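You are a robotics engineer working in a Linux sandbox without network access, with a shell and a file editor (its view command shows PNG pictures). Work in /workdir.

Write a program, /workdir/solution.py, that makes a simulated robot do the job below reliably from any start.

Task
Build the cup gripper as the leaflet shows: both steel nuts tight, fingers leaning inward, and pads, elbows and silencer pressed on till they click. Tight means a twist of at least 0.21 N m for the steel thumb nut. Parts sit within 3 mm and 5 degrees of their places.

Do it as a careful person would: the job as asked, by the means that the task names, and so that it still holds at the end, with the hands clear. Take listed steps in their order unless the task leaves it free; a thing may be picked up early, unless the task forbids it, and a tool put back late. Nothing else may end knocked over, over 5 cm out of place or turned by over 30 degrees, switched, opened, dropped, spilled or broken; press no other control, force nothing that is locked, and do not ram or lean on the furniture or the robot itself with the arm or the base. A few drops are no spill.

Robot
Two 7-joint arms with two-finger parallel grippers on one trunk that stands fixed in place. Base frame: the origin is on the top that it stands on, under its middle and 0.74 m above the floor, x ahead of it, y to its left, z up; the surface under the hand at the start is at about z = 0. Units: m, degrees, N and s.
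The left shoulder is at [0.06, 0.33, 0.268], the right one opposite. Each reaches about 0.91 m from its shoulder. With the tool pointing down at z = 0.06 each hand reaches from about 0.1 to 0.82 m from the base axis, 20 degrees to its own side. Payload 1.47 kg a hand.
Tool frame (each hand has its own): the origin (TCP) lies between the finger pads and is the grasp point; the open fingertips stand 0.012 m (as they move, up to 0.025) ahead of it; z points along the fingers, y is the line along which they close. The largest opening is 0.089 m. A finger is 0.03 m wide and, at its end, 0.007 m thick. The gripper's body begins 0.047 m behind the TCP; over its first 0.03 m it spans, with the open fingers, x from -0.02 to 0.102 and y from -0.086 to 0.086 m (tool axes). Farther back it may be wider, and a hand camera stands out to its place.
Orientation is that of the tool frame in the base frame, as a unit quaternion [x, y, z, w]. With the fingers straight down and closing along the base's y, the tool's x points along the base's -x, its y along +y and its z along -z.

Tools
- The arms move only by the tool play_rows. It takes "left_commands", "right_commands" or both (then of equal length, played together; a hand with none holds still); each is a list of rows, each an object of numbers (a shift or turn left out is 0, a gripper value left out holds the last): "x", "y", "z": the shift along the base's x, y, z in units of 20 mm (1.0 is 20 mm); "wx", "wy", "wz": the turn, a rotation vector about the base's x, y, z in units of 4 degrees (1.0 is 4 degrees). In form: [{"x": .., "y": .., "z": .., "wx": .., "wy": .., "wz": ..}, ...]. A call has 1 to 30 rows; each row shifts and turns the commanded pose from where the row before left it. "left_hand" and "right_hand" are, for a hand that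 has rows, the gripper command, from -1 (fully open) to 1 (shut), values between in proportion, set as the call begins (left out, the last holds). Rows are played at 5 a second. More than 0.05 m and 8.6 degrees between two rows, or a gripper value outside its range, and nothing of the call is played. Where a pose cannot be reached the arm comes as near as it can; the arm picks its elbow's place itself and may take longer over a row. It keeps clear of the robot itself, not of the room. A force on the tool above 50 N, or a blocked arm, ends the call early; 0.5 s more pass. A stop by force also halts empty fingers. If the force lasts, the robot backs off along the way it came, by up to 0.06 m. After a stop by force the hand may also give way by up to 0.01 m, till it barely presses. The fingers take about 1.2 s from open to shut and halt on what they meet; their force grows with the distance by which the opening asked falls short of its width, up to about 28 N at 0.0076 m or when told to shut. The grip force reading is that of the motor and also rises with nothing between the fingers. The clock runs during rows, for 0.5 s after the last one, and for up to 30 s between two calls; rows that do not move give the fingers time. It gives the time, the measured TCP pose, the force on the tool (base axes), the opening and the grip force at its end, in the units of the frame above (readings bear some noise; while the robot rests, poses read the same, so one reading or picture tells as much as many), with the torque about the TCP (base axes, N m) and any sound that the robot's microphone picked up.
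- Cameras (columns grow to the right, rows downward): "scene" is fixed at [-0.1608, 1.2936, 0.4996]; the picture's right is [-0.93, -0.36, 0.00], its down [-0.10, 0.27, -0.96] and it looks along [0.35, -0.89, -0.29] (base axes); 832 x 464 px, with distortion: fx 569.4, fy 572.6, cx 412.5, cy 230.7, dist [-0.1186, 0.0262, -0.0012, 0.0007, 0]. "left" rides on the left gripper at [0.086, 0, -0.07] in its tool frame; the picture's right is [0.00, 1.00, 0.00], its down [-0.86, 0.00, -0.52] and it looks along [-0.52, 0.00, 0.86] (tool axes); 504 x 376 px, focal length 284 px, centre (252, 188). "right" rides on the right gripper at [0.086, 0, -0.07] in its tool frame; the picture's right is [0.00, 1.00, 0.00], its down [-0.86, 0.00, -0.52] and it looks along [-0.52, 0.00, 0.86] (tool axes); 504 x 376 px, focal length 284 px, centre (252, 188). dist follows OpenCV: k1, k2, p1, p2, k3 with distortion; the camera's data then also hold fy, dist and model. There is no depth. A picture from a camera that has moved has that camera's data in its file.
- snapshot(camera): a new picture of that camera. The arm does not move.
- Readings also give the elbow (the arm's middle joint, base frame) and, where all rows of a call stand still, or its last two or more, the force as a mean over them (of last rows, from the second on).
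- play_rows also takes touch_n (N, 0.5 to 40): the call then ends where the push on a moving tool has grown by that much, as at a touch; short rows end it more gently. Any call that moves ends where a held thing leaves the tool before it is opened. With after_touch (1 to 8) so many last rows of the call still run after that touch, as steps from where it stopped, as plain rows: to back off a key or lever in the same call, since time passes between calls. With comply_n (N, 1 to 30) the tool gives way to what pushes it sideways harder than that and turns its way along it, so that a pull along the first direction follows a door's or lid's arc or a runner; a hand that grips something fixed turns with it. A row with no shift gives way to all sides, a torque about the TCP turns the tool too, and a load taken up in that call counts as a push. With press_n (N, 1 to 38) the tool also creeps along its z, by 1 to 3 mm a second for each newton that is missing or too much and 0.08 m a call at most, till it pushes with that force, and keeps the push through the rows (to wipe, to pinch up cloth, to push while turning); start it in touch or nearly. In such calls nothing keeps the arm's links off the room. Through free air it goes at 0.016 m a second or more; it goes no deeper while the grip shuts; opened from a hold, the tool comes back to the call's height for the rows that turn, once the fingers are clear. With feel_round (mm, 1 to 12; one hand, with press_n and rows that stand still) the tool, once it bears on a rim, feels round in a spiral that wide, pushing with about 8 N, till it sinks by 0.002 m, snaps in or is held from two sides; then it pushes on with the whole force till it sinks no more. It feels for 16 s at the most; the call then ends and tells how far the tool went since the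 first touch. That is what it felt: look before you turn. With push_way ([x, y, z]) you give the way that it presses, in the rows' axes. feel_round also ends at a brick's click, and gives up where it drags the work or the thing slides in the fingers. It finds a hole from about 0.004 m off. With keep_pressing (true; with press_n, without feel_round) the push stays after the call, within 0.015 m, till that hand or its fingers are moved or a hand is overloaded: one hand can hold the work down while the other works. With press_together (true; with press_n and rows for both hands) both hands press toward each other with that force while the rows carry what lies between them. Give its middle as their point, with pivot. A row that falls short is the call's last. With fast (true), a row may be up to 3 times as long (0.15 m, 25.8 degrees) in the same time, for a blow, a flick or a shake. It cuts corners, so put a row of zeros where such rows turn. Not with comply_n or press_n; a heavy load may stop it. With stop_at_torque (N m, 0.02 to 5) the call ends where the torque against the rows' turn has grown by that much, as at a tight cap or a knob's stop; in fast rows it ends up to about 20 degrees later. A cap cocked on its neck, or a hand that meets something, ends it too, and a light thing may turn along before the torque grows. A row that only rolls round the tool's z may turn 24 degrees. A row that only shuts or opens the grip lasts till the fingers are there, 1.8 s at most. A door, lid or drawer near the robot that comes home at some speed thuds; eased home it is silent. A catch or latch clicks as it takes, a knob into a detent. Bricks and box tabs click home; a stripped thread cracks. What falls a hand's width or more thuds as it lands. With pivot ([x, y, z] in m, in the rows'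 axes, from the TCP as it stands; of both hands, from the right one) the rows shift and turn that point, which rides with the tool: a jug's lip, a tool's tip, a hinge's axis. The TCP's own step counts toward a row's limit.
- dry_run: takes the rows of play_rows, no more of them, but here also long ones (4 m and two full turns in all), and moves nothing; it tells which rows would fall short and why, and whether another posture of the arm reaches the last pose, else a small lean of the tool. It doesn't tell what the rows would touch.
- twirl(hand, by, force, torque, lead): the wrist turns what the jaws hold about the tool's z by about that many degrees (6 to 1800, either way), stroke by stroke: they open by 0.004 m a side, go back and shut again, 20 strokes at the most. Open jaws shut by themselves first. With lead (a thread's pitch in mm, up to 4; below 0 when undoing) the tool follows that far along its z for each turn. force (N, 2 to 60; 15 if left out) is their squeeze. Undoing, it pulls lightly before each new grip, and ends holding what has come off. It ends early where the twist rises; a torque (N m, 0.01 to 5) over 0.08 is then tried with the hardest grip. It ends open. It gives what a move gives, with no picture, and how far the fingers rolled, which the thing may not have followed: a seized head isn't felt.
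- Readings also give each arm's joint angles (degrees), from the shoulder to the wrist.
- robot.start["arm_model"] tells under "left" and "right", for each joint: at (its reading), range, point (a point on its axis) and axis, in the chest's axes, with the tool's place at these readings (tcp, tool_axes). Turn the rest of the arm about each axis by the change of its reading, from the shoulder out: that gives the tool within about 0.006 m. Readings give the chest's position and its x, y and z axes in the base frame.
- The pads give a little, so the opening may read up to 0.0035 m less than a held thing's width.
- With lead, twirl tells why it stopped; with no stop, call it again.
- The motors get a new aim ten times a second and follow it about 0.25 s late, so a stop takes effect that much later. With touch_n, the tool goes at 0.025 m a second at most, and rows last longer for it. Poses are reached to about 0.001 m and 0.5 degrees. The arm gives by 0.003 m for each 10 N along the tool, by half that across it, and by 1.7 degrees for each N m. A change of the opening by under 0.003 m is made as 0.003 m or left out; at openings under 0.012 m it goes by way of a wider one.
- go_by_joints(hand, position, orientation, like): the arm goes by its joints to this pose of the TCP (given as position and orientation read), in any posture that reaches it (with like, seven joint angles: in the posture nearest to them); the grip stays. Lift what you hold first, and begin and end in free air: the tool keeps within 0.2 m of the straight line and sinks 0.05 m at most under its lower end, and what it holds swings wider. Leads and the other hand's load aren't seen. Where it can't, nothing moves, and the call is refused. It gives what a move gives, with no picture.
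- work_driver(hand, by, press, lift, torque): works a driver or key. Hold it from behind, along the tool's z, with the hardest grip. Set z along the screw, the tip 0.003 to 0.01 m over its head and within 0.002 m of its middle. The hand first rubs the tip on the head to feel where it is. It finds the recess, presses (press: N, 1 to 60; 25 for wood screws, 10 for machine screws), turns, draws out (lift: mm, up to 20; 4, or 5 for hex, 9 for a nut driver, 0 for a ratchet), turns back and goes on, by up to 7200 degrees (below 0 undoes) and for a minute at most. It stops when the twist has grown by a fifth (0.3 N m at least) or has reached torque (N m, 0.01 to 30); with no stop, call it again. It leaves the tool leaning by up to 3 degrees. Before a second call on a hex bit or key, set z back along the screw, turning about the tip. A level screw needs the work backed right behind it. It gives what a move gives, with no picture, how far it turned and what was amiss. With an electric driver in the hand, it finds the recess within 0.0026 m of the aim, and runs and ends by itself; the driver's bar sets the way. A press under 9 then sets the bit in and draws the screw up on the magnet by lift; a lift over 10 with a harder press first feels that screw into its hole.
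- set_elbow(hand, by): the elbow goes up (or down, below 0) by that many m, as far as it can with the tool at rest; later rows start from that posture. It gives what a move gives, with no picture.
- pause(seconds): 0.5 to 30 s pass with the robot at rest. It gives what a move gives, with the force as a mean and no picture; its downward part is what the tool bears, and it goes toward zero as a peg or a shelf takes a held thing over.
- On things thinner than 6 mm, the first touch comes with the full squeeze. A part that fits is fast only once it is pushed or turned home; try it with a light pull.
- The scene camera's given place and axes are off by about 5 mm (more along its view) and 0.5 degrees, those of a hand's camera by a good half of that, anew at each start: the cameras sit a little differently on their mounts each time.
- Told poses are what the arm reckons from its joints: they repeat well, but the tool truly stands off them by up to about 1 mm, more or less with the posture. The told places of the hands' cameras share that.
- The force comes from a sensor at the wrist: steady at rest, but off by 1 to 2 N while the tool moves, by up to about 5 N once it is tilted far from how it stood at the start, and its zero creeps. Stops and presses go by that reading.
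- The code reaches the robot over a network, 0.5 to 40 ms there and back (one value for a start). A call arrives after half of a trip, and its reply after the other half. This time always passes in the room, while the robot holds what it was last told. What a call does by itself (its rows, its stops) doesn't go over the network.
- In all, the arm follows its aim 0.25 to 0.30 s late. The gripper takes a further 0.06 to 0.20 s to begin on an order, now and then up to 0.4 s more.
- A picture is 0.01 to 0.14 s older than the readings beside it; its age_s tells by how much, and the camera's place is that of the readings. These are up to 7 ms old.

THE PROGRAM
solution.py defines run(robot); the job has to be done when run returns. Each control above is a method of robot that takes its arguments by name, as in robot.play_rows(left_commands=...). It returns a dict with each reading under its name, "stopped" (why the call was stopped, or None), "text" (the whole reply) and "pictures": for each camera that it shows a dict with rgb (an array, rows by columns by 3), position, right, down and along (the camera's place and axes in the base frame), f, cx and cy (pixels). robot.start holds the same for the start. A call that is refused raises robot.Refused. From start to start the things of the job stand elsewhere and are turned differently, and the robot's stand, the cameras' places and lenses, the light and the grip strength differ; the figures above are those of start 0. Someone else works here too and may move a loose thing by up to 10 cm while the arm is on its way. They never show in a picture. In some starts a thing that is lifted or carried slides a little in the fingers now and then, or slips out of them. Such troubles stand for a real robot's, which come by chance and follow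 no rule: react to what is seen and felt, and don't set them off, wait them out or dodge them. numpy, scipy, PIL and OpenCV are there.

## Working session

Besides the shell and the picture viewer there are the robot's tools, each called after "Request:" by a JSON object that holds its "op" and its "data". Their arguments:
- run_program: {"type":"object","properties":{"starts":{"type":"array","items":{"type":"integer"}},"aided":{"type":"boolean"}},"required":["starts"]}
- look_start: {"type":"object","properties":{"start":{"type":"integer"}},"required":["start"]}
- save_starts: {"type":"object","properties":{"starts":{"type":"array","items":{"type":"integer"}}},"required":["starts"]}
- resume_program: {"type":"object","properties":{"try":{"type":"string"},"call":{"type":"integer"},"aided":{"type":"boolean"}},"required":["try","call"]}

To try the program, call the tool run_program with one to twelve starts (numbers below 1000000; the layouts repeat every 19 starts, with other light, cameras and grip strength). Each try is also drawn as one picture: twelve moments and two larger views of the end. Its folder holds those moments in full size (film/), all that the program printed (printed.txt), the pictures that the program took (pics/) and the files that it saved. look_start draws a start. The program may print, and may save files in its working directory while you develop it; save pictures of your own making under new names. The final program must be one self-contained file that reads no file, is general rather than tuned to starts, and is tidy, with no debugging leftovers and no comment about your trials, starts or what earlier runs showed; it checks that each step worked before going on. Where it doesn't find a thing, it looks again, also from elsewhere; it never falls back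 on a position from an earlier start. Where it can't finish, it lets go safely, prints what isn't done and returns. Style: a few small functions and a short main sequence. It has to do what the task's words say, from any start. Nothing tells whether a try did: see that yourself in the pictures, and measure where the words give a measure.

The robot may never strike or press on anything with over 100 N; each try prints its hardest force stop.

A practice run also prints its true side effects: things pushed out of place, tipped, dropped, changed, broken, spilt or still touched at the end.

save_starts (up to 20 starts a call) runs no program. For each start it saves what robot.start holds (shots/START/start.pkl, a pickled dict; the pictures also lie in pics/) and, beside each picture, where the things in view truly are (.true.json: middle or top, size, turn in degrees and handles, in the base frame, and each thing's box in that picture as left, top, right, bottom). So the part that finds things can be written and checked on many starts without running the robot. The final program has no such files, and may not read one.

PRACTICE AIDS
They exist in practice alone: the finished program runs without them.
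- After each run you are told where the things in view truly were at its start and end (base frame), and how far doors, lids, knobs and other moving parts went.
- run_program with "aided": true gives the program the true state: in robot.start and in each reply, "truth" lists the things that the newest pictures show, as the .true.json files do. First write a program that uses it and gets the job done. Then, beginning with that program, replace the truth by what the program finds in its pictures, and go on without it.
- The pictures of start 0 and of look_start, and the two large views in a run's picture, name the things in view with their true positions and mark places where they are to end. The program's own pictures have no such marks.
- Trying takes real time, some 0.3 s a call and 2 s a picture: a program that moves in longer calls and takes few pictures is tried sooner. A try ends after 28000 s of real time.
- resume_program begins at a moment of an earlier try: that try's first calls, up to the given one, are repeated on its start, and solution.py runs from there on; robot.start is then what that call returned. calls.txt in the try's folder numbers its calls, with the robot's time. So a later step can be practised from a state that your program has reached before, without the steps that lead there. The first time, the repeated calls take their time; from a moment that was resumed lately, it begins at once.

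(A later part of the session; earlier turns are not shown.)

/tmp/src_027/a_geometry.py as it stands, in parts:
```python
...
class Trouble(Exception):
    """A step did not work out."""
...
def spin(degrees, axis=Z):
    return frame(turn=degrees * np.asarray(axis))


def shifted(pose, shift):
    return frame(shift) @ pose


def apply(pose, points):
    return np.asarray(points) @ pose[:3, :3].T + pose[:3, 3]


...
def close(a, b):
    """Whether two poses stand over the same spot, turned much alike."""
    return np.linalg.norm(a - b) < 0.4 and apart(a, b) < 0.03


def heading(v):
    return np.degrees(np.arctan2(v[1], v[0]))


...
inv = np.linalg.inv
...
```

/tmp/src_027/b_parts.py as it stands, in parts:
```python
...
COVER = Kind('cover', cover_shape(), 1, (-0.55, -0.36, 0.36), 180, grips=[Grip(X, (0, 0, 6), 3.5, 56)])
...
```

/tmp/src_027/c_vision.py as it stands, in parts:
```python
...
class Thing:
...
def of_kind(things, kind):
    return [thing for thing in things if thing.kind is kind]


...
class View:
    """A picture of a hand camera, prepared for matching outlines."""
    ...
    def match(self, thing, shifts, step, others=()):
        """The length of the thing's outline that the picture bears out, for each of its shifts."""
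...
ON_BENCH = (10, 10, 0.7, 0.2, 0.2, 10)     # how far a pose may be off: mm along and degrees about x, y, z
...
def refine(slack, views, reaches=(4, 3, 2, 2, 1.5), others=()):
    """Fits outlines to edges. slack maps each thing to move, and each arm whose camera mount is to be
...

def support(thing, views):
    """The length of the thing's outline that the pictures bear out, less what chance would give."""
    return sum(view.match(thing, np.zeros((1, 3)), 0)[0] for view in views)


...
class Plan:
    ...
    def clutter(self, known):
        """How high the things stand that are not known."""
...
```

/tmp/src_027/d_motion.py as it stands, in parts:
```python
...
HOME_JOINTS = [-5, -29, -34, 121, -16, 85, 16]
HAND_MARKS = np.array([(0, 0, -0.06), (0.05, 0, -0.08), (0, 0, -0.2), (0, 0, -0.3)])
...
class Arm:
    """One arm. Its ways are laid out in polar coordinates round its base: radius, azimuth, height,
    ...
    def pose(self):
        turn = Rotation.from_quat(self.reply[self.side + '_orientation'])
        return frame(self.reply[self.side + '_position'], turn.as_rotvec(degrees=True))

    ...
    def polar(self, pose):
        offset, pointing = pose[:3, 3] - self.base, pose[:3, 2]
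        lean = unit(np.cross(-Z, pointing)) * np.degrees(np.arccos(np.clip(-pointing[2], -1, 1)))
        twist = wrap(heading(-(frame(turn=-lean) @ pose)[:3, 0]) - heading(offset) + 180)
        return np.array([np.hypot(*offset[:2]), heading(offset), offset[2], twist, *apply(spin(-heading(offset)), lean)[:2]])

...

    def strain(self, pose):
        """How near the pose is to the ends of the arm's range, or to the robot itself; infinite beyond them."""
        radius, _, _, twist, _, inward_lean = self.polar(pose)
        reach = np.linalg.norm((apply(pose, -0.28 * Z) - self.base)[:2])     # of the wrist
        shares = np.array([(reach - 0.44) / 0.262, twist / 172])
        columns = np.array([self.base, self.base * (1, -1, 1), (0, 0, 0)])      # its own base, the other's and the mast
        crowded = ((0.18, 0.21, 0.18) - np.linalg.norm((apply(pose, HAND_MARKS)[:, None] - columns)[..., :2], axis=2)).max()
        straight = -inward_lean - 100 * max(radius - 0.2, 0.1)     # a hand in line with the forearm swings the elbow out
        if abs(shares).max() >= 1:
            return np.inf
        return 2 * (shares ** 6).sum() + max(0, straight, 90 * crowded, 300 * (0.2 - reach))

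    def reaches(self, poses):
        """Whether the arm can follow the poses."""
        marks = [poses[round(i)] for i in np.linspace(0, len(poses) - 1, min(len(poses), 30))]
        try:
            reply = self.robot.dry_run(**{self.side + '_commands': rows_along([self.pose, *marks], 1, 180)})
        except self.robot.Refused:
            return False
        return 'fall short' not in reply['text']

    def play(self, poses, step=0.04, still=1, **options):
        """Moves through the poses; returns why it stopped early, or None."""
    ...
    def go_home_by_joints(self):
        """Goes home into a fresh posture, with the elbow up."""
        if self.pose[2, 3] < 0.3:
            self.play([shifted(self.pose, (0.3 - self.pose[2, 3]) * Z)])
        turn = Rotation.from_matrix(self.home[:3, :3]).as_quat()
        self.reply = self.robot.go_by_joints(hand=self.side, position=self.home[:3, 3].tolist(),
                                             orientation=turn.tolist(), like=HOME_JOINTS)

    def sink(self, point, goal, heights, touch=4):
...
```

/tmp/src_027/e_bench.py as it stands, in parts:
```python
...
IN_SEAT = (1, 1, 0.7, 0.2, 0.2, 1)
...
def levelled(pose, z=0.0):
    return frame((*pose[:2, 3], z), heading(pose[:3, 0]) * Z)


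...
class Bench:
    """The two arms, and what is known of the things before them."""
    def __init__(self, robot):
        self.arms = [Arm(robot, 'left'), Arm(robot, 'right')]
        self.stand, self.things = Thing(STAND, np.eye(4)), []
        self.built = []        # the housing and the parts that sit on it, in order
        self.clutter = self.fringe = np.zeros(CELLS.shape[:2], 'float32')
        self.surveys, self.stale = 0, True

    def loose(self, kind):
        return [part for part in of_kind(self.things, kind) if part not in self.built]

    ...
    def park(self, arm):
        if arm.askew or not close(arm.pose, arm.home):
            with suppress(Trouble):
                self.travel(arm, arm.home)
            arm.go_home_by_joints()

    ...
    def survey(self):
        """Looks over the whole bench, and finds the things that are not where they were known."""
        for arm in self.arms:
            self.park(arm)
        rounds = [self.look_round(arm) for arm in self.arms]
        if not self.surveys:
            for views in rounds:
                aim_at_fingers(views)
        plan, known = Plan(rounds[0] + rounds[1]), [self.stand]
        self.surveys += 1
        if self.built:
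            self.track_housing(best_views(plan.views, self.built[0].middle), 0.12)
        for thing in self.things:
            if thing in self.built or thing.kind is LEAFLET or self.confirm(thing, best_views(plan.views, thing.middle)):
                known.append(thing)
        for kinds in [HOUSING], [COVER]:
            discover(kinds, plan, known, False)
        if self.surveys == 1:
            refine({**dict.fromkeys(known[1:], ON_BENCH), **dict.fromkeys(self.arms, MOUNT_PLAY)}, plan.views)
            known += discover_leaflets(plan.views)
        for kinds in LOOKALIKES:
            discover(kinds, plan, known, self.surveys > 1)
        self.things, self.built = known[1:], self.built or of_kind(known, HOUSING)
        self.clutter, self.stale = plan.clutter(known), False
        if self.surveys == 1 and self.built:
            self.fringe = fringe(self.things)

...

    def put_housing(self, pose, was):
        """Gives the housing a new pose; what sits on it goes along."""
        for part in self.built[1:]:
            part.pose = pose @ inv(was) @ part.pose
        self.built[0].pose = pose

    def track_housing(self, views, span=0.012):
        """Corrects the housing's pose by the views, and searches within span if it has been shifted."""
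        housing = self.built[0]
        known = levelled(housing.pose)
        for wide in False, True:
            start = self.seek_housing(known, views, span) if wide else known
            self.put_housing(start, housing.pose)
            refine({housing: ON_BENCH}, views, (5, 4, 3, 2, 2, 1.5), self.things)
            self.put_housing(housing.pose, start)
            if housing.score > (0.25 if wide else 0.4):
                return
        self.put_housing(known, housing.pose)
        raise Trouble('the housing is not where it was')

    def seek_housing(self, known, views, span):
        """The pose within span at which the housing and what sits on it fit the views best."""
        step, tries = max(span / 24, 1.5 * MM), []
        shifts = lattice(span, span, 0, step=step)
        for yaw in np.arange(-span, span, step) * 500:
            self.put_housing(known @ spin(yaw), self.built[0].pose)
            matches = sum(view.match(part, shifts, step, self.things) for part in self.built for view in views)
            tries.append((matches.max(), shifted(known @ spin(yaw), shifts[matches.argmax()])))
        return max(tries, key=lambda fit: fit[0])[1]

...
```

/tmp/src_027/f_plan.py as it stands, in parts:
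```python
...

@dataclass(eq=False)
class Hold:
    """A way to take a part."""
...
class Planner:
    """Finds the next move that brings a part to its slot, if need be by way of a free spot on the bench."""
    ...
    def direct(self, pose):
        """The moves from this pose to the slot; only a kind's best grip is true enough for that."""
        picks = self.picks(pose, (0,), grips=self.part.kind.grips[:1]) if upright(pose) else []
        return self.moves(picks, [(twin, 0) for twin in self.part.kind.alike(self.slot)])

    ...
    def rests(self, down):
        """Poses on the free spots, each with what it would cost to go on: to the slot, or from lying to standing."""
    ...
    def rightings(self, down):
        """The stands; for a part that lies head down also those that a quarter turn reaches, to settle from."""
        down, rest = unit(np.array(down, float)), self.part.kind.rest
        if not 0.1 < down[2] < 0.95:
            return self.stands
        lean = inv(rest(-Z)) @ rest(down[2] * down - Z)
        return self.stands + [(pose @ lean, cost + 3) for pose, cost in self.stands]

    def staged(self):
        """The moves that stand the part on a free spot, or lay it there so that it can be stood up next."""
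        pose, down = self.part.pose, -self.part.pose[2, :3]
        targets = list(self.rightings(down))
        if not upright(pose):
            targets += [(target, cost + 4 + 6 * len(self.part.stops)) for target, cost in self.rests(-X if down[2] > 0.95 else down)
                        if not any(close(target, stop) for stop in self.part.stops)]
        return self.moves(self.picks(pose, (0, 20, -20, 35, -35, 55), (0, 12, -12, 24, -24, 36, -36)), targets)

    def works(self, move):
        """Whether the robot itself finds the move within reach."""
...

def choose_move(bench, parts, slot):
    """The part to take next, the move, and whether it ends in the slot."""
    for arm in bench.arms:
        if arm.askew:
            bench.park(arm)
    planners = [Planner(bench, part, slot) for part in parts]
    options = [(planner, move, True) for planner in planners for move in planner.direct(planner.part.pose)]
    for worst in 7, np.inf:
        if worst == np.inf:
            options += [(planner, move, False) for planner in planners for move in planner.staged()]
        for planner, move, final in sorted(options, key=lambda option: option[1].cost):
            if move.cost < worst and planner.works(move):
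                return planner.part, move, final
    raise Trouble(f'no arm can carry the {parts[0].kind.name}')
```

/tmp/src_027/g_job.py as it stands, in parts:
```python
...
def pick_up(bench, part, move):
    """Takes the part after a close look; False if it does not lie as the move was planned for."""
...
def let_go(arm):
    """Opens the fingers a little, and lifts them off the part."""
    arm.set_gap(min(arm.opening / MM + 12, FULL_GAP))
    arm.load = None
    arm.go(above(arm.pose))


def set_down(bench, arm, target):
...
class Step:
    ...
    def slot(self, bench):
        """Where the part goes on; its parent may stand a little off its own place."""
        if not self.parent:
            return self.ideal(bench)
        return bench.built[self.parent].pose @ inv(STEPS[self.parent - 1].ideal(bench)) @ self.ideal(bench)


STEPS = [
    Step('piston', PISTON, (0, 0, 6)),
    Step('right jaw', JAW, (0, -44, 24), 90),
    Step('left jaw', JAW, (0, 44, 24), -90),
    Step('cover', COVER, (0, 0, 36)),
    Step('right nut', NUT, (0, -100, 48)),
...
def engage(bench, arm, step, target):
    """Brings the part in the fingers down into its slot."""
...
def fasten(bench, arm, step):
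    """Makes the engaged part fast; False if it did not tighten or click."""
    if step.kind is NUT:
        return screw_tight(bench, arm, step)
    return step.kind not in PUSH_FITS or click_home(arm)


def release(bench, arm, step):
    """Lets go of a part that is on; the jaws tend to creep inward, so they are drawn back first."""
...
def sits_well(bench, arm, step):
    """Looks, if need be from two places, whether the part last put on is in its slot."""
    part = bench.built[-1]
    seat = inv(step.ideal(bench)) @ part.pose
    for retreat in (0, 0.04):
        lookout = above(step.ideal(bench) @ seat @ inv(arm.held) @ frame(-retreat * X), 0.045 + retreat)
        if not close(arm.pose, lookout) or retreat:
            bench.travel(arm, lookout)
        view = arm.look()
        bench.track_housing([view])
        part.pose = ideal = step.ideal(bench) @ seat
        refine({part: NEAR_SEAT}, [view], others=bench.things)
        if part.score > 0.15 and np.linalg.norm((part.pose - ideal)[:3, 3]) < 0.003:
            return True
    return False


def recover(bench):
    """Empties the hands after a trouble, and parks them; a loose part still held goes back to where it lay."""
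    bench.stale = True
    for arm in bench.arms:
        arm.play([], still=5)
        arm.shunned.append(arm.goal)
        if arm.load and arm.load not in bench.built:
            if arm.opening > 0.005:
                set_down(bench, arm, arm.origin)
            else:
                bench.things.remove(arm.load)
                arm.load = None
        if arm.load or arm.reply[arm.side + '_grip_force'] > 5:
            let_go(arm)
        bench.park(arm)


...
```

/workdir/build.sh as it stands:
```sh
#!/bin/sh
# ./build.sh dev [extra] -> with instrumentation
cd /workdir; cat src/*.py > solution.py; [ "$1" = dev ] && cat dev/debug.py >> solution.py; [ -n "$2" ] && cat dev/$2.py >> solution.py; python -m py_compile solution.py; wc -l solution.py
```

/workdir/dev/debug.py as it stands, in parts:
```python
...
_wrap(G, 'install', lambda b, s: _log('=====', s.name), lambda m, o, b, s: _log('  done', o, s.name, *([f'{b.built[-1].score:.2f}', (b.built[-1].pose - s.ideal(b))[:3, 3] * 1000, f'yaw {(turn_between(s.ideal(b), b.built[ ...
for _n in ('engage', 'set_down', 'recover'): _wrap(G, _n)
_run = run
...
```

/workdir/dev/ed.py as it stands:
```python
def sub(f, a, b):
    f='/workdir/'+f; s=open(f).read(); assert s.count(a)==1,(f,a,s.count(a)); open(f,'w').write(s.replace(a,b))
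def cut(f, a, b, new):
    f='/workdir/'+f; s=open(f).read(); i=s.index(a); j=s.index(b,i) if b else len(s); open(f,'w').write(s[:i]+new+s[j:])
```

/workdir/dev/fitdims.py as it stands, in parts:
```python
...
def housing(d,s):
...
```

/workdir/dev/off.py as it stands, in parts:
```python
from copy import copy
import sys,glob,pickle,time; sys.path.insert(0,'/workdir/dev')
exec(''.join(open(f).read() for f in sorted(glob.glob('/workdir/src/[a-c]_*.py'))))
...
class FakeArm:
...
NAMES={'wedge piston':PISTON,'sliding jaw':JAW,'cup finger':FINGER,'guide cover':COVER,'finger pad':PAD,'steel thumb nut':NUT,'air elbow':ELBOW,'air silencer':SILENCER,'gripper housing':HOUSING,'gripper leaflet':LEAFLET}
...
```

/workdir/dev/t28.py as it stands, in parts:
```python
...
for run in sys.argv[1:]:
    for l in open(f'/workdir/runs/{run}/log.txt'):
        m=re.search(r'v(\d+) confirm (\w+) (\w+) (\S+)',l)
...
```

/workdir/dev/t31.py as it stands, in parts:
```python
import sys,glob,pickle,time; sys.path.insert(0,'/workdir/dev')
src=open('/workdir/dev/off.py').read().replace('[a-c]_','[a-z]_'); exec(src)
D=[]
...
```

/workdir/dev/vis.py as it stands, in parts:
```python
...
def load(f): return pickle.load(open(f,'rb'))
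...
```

```bash
cd /workdir && cat > /tmp/e6.py <<'EOF'
exec(open('/workdir/dev/ed.py').read())
f='src/d_motion.py'
cut(f, "    def strain(self, pose):", "    def reaches(", '''    def strain(self, pose):
        """How near the pose is to the ends of the arm's range, or to the robot itself; infinite beyond them."""
        radius, _, _, twist, _, inward_lean = self.polar(pose)
        reach = np.linalg.norm((apply(pose, -0.28 * Z) - self.base)[:2])     # of the wrist
        shares = np.array([(reach - 0.44) / 0.262, twist / 172])
        if abs(shares).max() >= 1:
            return np.inf
        columns = np.array([self.base, self.base * (1, -1, 1), (0, 0, 0)])   # its own base, the other's and the mast
        own, other, mast = np.linalg.norm((apply(pose, HAND_MARKS)[:, None] - columns)[..., :2], axis=2).min(0)
        cramped = max(90 * (0.18 - min(own, mast)), 250 * (0.21 - other), 400 * (0.212 - reach))
        straight = -inward_lean - 100 * max(radius - 0.2, 0.1)     # a hand in line with the forearm swings the elbow out
        return 2 * (shares ** 6).sum() + max(0, cramped, straight)

''')
sub(f, """        self.reply = self.robot.go_by_joints(hand=self.side, position=self.home[:3, 3].tolist(),
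                                             orientation=turn.tolist(), like=HOME_JOINTS)
""", """        with suppress(self.robot.Refused):
            self.reply = self.robot.go_by_joints(hand=self.side, position=self.home[:3, 3].tolist(),
                                                 orientation=turn.tolist(), like=HOME_JOINTS)
""")
f='src/e_bench.py'
sub(f, "        self.surveys, self.stale = 0, True\n", "        self.surveys = 0\n")
sub(f, "self.clutter, self.stale = plan.clutter(known), False", "self.clutter = plan.clutter(known)")
sub(f, """            if housing.score > (0.25 if wide else 0.4):
                return
""", """            if housing.score > (0.25 if wide else 0.4) or self.cover_agrees(views):
                return
""")
sub(f, """    def seek_housing(self""", '''    def cover_agrees(self, views):
        """Whether the cover, which hides most of the housing once it is on, shows where the housing puts it."""
        for cover in of_kind(self.built, COVER):
            refine({cover: IN_SEAT}, views, (2.5, 1.5), self.things)
        return any(cover.score > 0.5 for cover in of_kind(self.built, COVER))

    def seek_housing(self''')
f='src/g_job.py'
sub(f, "(part.pose - ideal)[:3, 3]) < 0.003", "(part.pose - ideal)[:3, 3]) < 0.004")
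cut(f, "def recover(bench):", None, '''def clear_hands(bench):
    """Empties the hands and parks them; a loose part still held goes back to where it lay."""
    for arm in bench.arms:
        arm.play([], still=5)
        if arm.load and arm.load not in bench.built:
            if arm.opening > 0.005:
                set_down(bench, arm, arm.origin)
            else:
                bench.things.remove(arm.load)
                arm.load = None
        if arm.load or arm.reply[arm.side + '_grip_force'] > 5:
            let_go(arm)
        bench.park(arm)


def fetch(bench, step):
    """Gets a part for the step into a hand that can put it on; returns that move."""
    for _ in range(10):
        if not bench.built or len(of_kind(bench.things, step.kind)) < step.kind.count:
            bench.survey()
            continue
        part, move, final = choose_move(bench, bench.loose(step.kind), step.slot(bench))
        if pick_up(bench, part, move):
            if final:
                return move
            set_down(bench, move.arm, move.target)
    return None


def install(bench, step):
    """Does one step, and takes it up again after a trouble; False if it cannot be done."""
    placed = fast = False
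    for attempt in range(10):
        try:
            if attempt:
                clear_hands(bench)
                bench.survey()
            if not placed:
                move = fetch(bench, step)
                if not move:
                    return False
                engage(bench, move.arm, step, move.target)
                bench.built.append(move.arm.load)
                placed = True
                fast = fasten(bench, move.arm, step)
                release(bench, move.arm, step)
            return fast and sits_well(bench, move.arm, step)
        except (Trouble, bench.robot.Refused) as trouble:
            print(f'{step.name}: {trouble}')
            for arm in bench.arms:
                arm.shunned.append(arm.goal)
    return False


def run(robot):
    bench, todo = Bench(robot), list(STEPS)
    while todo and install(bench, todo[0]):
        todo.pop(0)
    with suppress(Trouble, robot.Refused):
        clear_hands(bench)
    print('Not done: ' + ', '.join(step.name for step in todo) if todo else 'The gripper is built.')
''')
sub('src/e_bench.py', "        self.arms = [Arm(robot, 'left'), Arm(robot, 'right')]\n", "        self.robot, self.arms = robot, [Arm(robot, 'left'), Arm(robot, 'right')]\n")
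sub('dev/debug.py', "'recover')", "'clear_hands')")
EOF
python /tmp/e6.py; grep -n "stale\|recover" src/*.py dev/drop.py; cat > dev/t33.py <<'EOF'
import sys,glob,pickle,time,re; sys.path.insert(0,'/workdir/dev')
src=open('/workdir/dev/off.py').read().replace('[a-c]_','[a-z]_'); exec(src)
KINDS={k.name:k for k in NAMES.values()}
for run in ('027_start58','027_start62','026_start53','026_start50','027_start56'):
    for n,sc in re.findall(r'v(\d+) housing ([\d.]+)',open(f'/workdir/runs/{run}/log.txt').read()):
        if float(sc)>0.4: continue
        d=load(f'/workdir/runs/{run}/v{int(n):03d}.pkl'); a=FakeArm(d['side']); a.pose=d['tool']; a.opening=d['opening']; a.mount=d['mount']; v=View(a,d['pic']); out=[]
        for sh in ((0,0,0),(0,0.005,0),(0,0.012,0),(0.005,0,0)):
            b=Bench.__new__(Bench); b.things=[Thing(KINDS[k],p,s) for k,p,s in d['things']]; b.built=[b.things[i] for i in d['built']]
            b.put_housing(shifted(b.built[0].pose,sh),b.built[0].pose); b.cover_agrees([v]); out+=[round(float(c.score),2) for c in of_kind(b.built,COVER)]
        print(run,n,sc,len(b.built),out)
EOF
OMP_NUM_THREADS=1 python dev/t33.py
```

```text
027_start58 99 0.26 12 [0.3, 0.23, 0.2, 0.12]
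027_start58 119 0.28 13 [0.3, 0.22, 0.2, 0.13]
027_start62 35 0.26 5 [0.33, 0.23, 0.24, 0.17]
027_start62 64 0.33 13 [0.39, 0.33, 0.3, 0.07]
026_start53 125 0.30 14 [0.48, 0.36, 0.3, 0.14]
026_start50 65 0.33 14 [0.51, 0.39, 0.35, 0.15]
027_start56 107 0.33 14 [0.32, 0.27, 0.23, 0.24]
```

```bash
cd /workdir && cat > /tmp/e7.py <<'EOF'
exec(open('/workdir/dev/ed.py').read())
f='src/e_bench.py'
cut(f, "    def put_housing(", "    def seek_housing(", '''    def put_housing(self, pose):
        """Gives the housing a new pose; what sits on it goes along."""
        motion = pose @ inv(self.built[0].pose)
        for part in self.built:
            part.pose = motion @ part.pose

    def track_housing(self, views, span=0.012):
        """Corrects the housing's pose by its outline or else by the cover's, which hides most of it;
        searches within span if it has been shifted."""
        known = levelled(self.built[0].pose)
        for wide in False, True:
            start = self.seek_housing(known, views, span) if wide else known
            for guide in self.built[:1] + of_kind(self.built, COVER):
                self.put_housing(start)
                before = guide.pose
                refine({guide: ON_BENCH}, views, (5, 4, 3, 2, 2, 1.5), self.things)
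                motion, guide.pose = guide.pose @ inv(before), before
                if guide.score > (0.25 if wide else 0.4):
                    return self.put_housing(motion @ start)
        self.put_housing(known)
        raise Trouble('the housing is not where it was')

''')
sub(f, "self.put_housing(known @ spin(yaw), self.built[0].pose)", "self.put_housing(known @ spin(yaw))")
EOF
python /tmp/e7.py; cat > dev/t33.py <<'EOF'
import sys,glob,pickle,time,re; sys.path.insert(0,'/workdir/dev')
src=open('/workdir/dev/off.py').read().replace('[a-c]_','[a-z]_'); exec(src)
KINDS={k.name:k for k in NAMES.values()}
for run,extra in (('027_start58',[('122','0')]),('027_start62',[]),('026_start53',[]),('026_start50',[]),('027_start56',[])):
    for n,sc in re.findall(r'v(\d+) housing ([\d.]+)',open(f'/workdir/runs/{run}/log.txt').read())+extra:
        if float(sc)>0.4: continue
        d=load(f'/workdir/runs/{run}/v{int(n):03d}.pkl'); a=FakeArm(d['side']); a.pose=d['tool']; a.opening=d['opening']; a.mount=d['mount']; v=View(a,d['pic']); out=[]
        for sh in ((0,0,0),(0,0.006,0),(0.005,0,0)):
            b=Bench.__new__(Bench); b.things=[Thing(KINDS[k],p,0) for k,p,s in d['things']]; b.built=[b.things[i] for i in d['built']]
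            b.put_housing(shifted(b.built[0].pose,sh))
            try: b.track_housing([v])
            except Trouble: out.append('LOST')
            H=b.built[0].pose; out.append(f"{b.built[0].score:.2f}/{b.built[4].score:.2f} {H[0,3]*1000:.1f},{H[1,3]*1000:.1f},{heading(H[:3,0]):.1f} |")
        print(run,n,*out)
EOF
OMP_NUM_THREADS=1 python dev/t33.py
```

```text
027_start58 99 0.31/0.31 305.7,134.1,-0.6 | 0.31/0.23 305.7,134.1,-0.6 | 0.25/0.44 307.2,134.9,-0.2 |
027_start58 119 0.32/0.28 305.9,134.8,-0.6 | 0.32/0.19 305.9,134.8,-0.6 | 0.27/0.13 306.0,134.8,-0.6 |
027_start58 122 0.20/0.52 307.1,135.0,-0.2 | 0.20/0.52 307.1,135.0,-0.2 | 0.25/0.53 307.1,135.0,-0.2 |
027_start62 35 0.35/0.41 305.0,83.7,-0.0 | 0.35/0.36 304.5,85.0,-0.2 | 0.26/0.22 305.1,84.9,-0.3 |
027_start62 64 0.39/0.62 305.2,84.7,-0.2 | 0.34/0.46 305.2,93.6,-0.2 | 0.46/0.19 304.8,85.4,-0.0 |
026_start53 125 0.26/0.60 307.1,35.7,-0.3 | 0.25/0.50 307.2,40.6,-0.3 | 0.37/0.22 306.5,35.9,-0.7 |
026_start50 65 0.47/0.00 306.0,-14.7,0.1 | 0.40/0.49 306.1,-9.9,0.0 | 0.49/0.22 306.0,-14.4,0.2 |
027_start56 107 0.32/0.46 308.2,34.5,-1.0 | 0.32/0.38 307.2,34.0,-1.2 | 0.31/0.23 307.4,34.0,-1.2 |
```

```bash
cd /workdir && cat > /tmp/e8.py <<'EOF'
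exec(open('/workdir/dev/ed.py').read())
f='src/e_bench.py'
cut(f, "    def track_housing(", "    def seek_housing(", '''    def fit_housing(self, start, guide, views):
        """Moves the housing from start till the guide, itself or a part on it, fits the views; returns the score."""
        self.put_housing(start)
        before = guide.pose
        refine({guide: ON_BENCH}, views, (5, 4, 3, 2, 2, 1.5), self.things)
        motion, guide.pose = guide.pose @ inv(before), before
        self.put_housing(motion @ start)
        return guide.score

    def track_housing(self, views, span=0.012):
        """Corrects the housing's pose by the views. Where it fits poorly it may have been shifted by up to span,
        or the cover hides most of it."""
        known, fits = levelled(self.built[0].pose), []
        if self.fit_housing(known, self.built[0], views) > 0.4:
            return
        starts, guides = (known, self.seek_housing(known, views, span)), self.built[:1] + of_kind(self.built, COVER)
        for start, guide in itertools.product(starts, guides):
            if self.fit_housing(start, guide, views) > 0.25:
                fits.append((sum(support(part, views, self.things) for part in self.built), self.built[0].pose))
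        self.put_housing(max(fits, key=lambda fit: fit[0])[1] if fits else known)
        if not fits:
            raise Trouble('the housing is not where it was')

''')
sub('src/c_vision.py', "def support(thing, views):", "def support(thing, views, others=()):")
sub('src/c_vision.py', "view.match(thing, np.zeros((1, 3)), 0)[0]", "view.match(thing, np.zeros((1, 3)), 0, others)[0]")
EOF
python /tmp/e8.py; OMP_NUM_THREADS=1 python dev/t33.py;  dev/plan19.sh
```

```text
027_start58 99 0.31/0.31 306.5,135.0,-0.7 | 0.31/0.31 306.5,135.0,-0.7 | 0.25/0.44 307.2,134.9,-0.2 |
027_start58 119 0.32/0.28 306.6,135.7,-0.6 | 0.32/0.28 306.6,135.7,-0.6 | 0.27/0.38 306.0,134.8,-0.6 |
027_start58 122 0.20/0.52 307.1,135.0,-0.2 | 0.20/0.52 307.1,135.0,-0.2 | 0.25/0.53 307.1,135.0,-0.2 |
027_start62 35 0.35/0.41 305.0,83.7,-0.0 | 0.35/0.41 305.0,83.7,-0.0 | 0.26/0.40 305.1,84.9,-0.3 |
027_start62 64 0.45/0.62 304.8,85.3,0.0 | 0.45/0.62 304.7,85.5,-0.0 | 0.46/0.61 304.8,85.4,-0.0 |
026_start53 125 0.33/0.61 307.1,35.7,-0.3 | 0.33/0.61 307.1,35.7,-0.3 | 0.37/0.60 307.1,35.7,-0.3 |
026_start50 65 0.47/0.00 306.0,-14.7,0.1 | 0.33/0.63 306.1,-14.9,0.0 | 0.49/0.62 306.0,-14.4,0.2 |
027_start56 107 0.32/0.46 308.2,34.5,-1.0 | 0.32/0.46 308.2,34.5,-1.0 | 0.31/0.47 308.2,34.5,-1.0 |

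22: jaw U2.6 ; nut U6.0 ; silencer U7.1 ; elbow U6.1 ; elbow L12.9 ; elbow U5.8 ;
0: silencer L9.9 ; silencer U5.0 ; elbow L12.3 ; elbow U5.8 ; elbow L16.9 ; elbow U5.8 ; finger U2.2 ; pad U2.5 ;
2: nut U1.3 ; nut U2.8 ; silencer U10.4 ; elbow U13.0 ; elbow U9.3 ; elbow U11.4 ;
20: piston U1.5 ; jaw U3.5 ; silencer U7.2 ; elbow L12.9 ; elbow U5.7 ; elbow L15.4 ; elbow U5.6 ; pad U7.0 ;
23: jaw U1.3 ; jaw U2.5 ; silencer U7.7 ; elbow L11.3 ; elbow U5.9 ; elbow L19.1 ; elbow U6.0 ; pad U3.2 ;
24: nut U1.1 ; silencer U7.5 ; elbow L11.7 ; elbow U5.4 ; elbow L12.3 ; elbow U5.6 ;
25: piston U0.9 ; silencer U10.1 ; elbow L11.5 ; elbow U5.7 ; elbow L16.6 ; elbow U6.3 ;
26: jaw U3.6 ; silencer L14.6 ; silencer U4.0 ; elbow U5.8 ; elbow L10.9 ; elbow U5.6 ; pad U1.8 ;
27: jaw U3.1 ; silencer L9.7 ; silencer U4.4 ; elbow L11.2 ; elbow U5.8 ; elbow L12.0 ; elbow U6.7 ;
28: nut U1.3 ; silencer U7.1 ; elbow L11.3 ; elbow U5.6 ; elbow L15.1 ; elbow U5.6 ; finger U2.4 ; pad U2.0 ;
29: silencer L30.3 ; silencer U4.4 ; elbow L12.0 ; elbow U5.9 ; elbow L15.3 ; elbow U5.8 ; finger U1.4 ; finger U5.2 ;
30: jaw U4.1 ; jaw U6.6 ; silencer U4.4 ; elbow U9.3 ; elbow L11.7 ; elbow U5.6 ; finger U3.5 ;
31: silencer U4.8 ; elbow U9.0 ; elbow L11.0 ; elbow U5.7 ; finger U1.3 ;
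32: jaw U2.2 ; jaw U5.1 ; silencer U4.2 ; elbow U7.1 ; elbow L26.0 ; elbow U6.1 ; finger U14.4 ;
33: silencer L10.9 ; silencer U4.1 ; elbow U6.5 ; elbow L10.9 ; elbow U5.5 ;
34: nut U1.1 ; silencer L8.3 ; silencer U4.2 ; elbow U6.9 ; elbow U10.8 ;
35: piston U2.0 ; jaw U4.2 ; jaw U4.5 ; nut U1.1 ; nut U1.2 ; silencer L22.3 ; silencer U4.1 ; elbow L11.8 ; elbow U6.0 ; elbow L12.5 ; elbow U6.0 ;
36: jaw U2.6 ; silencer L9.3 ; silencer U4.4 ; elbow L11.9 ; elbow U5.7 ; elbow L20.0 ; elbow U6.6 ; pad U9.1 ;
37: jaw U2.1 ; silencer L8.5 ; silencer U4.2 ; elbow L12.0 ; elbow U5.5 ; elbow L16.9 ; elbow U6.1 ;
```

```bash
cd /workdir && OMP_NUM_THREADS=1 python dev/t16.py 2 | cut -c1-150
```

```text
start 2
  right nut     r stage [ 244. -692.] True w30 p-20 s0 c1.3 [166 -65  38  -7] [407 -63  38  33] 2s
  left nut      r stage [ 288. -104.] True w30 p-35 s0 c2.8 [139  19  39  45] [326  45  39 -15] 1s
  silencer      r stage [ 310. -102.] True w20 p-35 s0 c10.4 [241  60  31  40] [345  39  28 111] 2s
  silencer      l FINAL w20 p0 s0 c7.2 [499 -60  39   0] [674 -73  55  73] 2s
  right elbow   r stage [ 268. -109.] True w25 p55 s0 c13.0 [161  64  28 153] [323  46  31 -26] 5s
  right elbow   l stage [ 270. -106.] True w16 p0 s0 c9.3 [486 -65  33   5] [484 -64  33  64] 5s
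  right elbow   r FINAL w16 p0 s0 c9.2 [307  47  33 -47] [199 -10  49  10] 4s
  left elbow    r stage [454. -89.] True w25 p55 s12 c11.4 [478  30  28 144] [472  29  31 -70] 3s
  left elbow    l FINAL w16 p0 s0 c4.2 [575 -47  33 -73] [628 -72  49  72] 0s
```

```bash
cd /workdir && cat > /tmp/e9.py <<'EOF'
exec(open('/workdir/dev/ed.py').read())
f='src/f_plan.py'
sub(f, "        targets = list(self.rightings(down))\n", "        targets = [(target, cost + 3) for target, cost in self.rightings(down)]\n")
sub(f, "targets += [(target, cost + 4 + 6 * len(self.part.stops)) for target, cost in self.rests(-X if down[2] > 0.95 else down)\n                        if not any(close(target, stop) for stop in self.part.stops)]",
 "targets += [(target, cost + 7 + 6 * len(stops)) for target, cost in self.rests(-X if down[2] > 0.95 else down)\n                        if not any(close(target, stop) for stop in stops)]")
sub(f, "pose, down = self.part.pose, -self.part.pose[2, :3]", "pose, down, stops = self.part.pose, -self.part.pose[2, :3], self.part.stops")
cut(f, "def choose_move(", None, '''def choose_move(bench, parts, slot):
    """The part to take next, the move, and whether it ends in the slot; a stop on the way has to be worth it."""
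    for arm in bench.arms:
        if arm.askew:
            bench.park(arm)
    planners = [Planner(bench, part, slot) for part in parts]
    options = [(planner, move, True) for planner in planners for move in planner.direct(planner.part.pose)]
    for dearest in EASY, np.inf:
        if dearest > EASY:
            options += [(planner, move, False) for planner in planners for move in planner.staged()]
        for planner, move, final in sorted(options, key=lambda option: option[1].cost):
            if move.cost < dearest and planner.works(move):
                return planner.part, move, final
    raise Trouble(f'no arm can carry the {parts[0].kind.name}')
''')
sub(f, "@dataclass(eq=False)\nclass Hold:", "EASY = 7                   # a direct move that costs less is taken without looking for a better way\n\n\n@dataclass(eq=False)\nclass Hold:")
EOF
python /tmp/e9.py; OMP_NUM_THREADS=1 python dev/t16.py 2 | cut -c1-100 | tail -5; ./build.sh dev; cp -r src /tmp/src_028
```

```text
  silencer      l FINAL w20 p0 s0 c7.2 [499 -60  39   0] [674 -73  55  73] 2s
  right elbow   r stage [ 268. -109.] True w25 p55 s0 c16.0 [161  64  28 153] [323  46  31 -26] 5s
  right elbow   r FINAL w16 p0 s0 c9.4 [ 303   47   33 -107] [199 -10  49  10] 5s
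  left elbow    r stage [454. -89.] True w25 p55 s12 c14.4 [478  30  28 144] [472  29  31 -70] 3s
  left elbow    l FINAL w16 p0 s0 c4.2 [575 -47  33 -73] [628 -72  49  72] 0s
1579 solution.py
```

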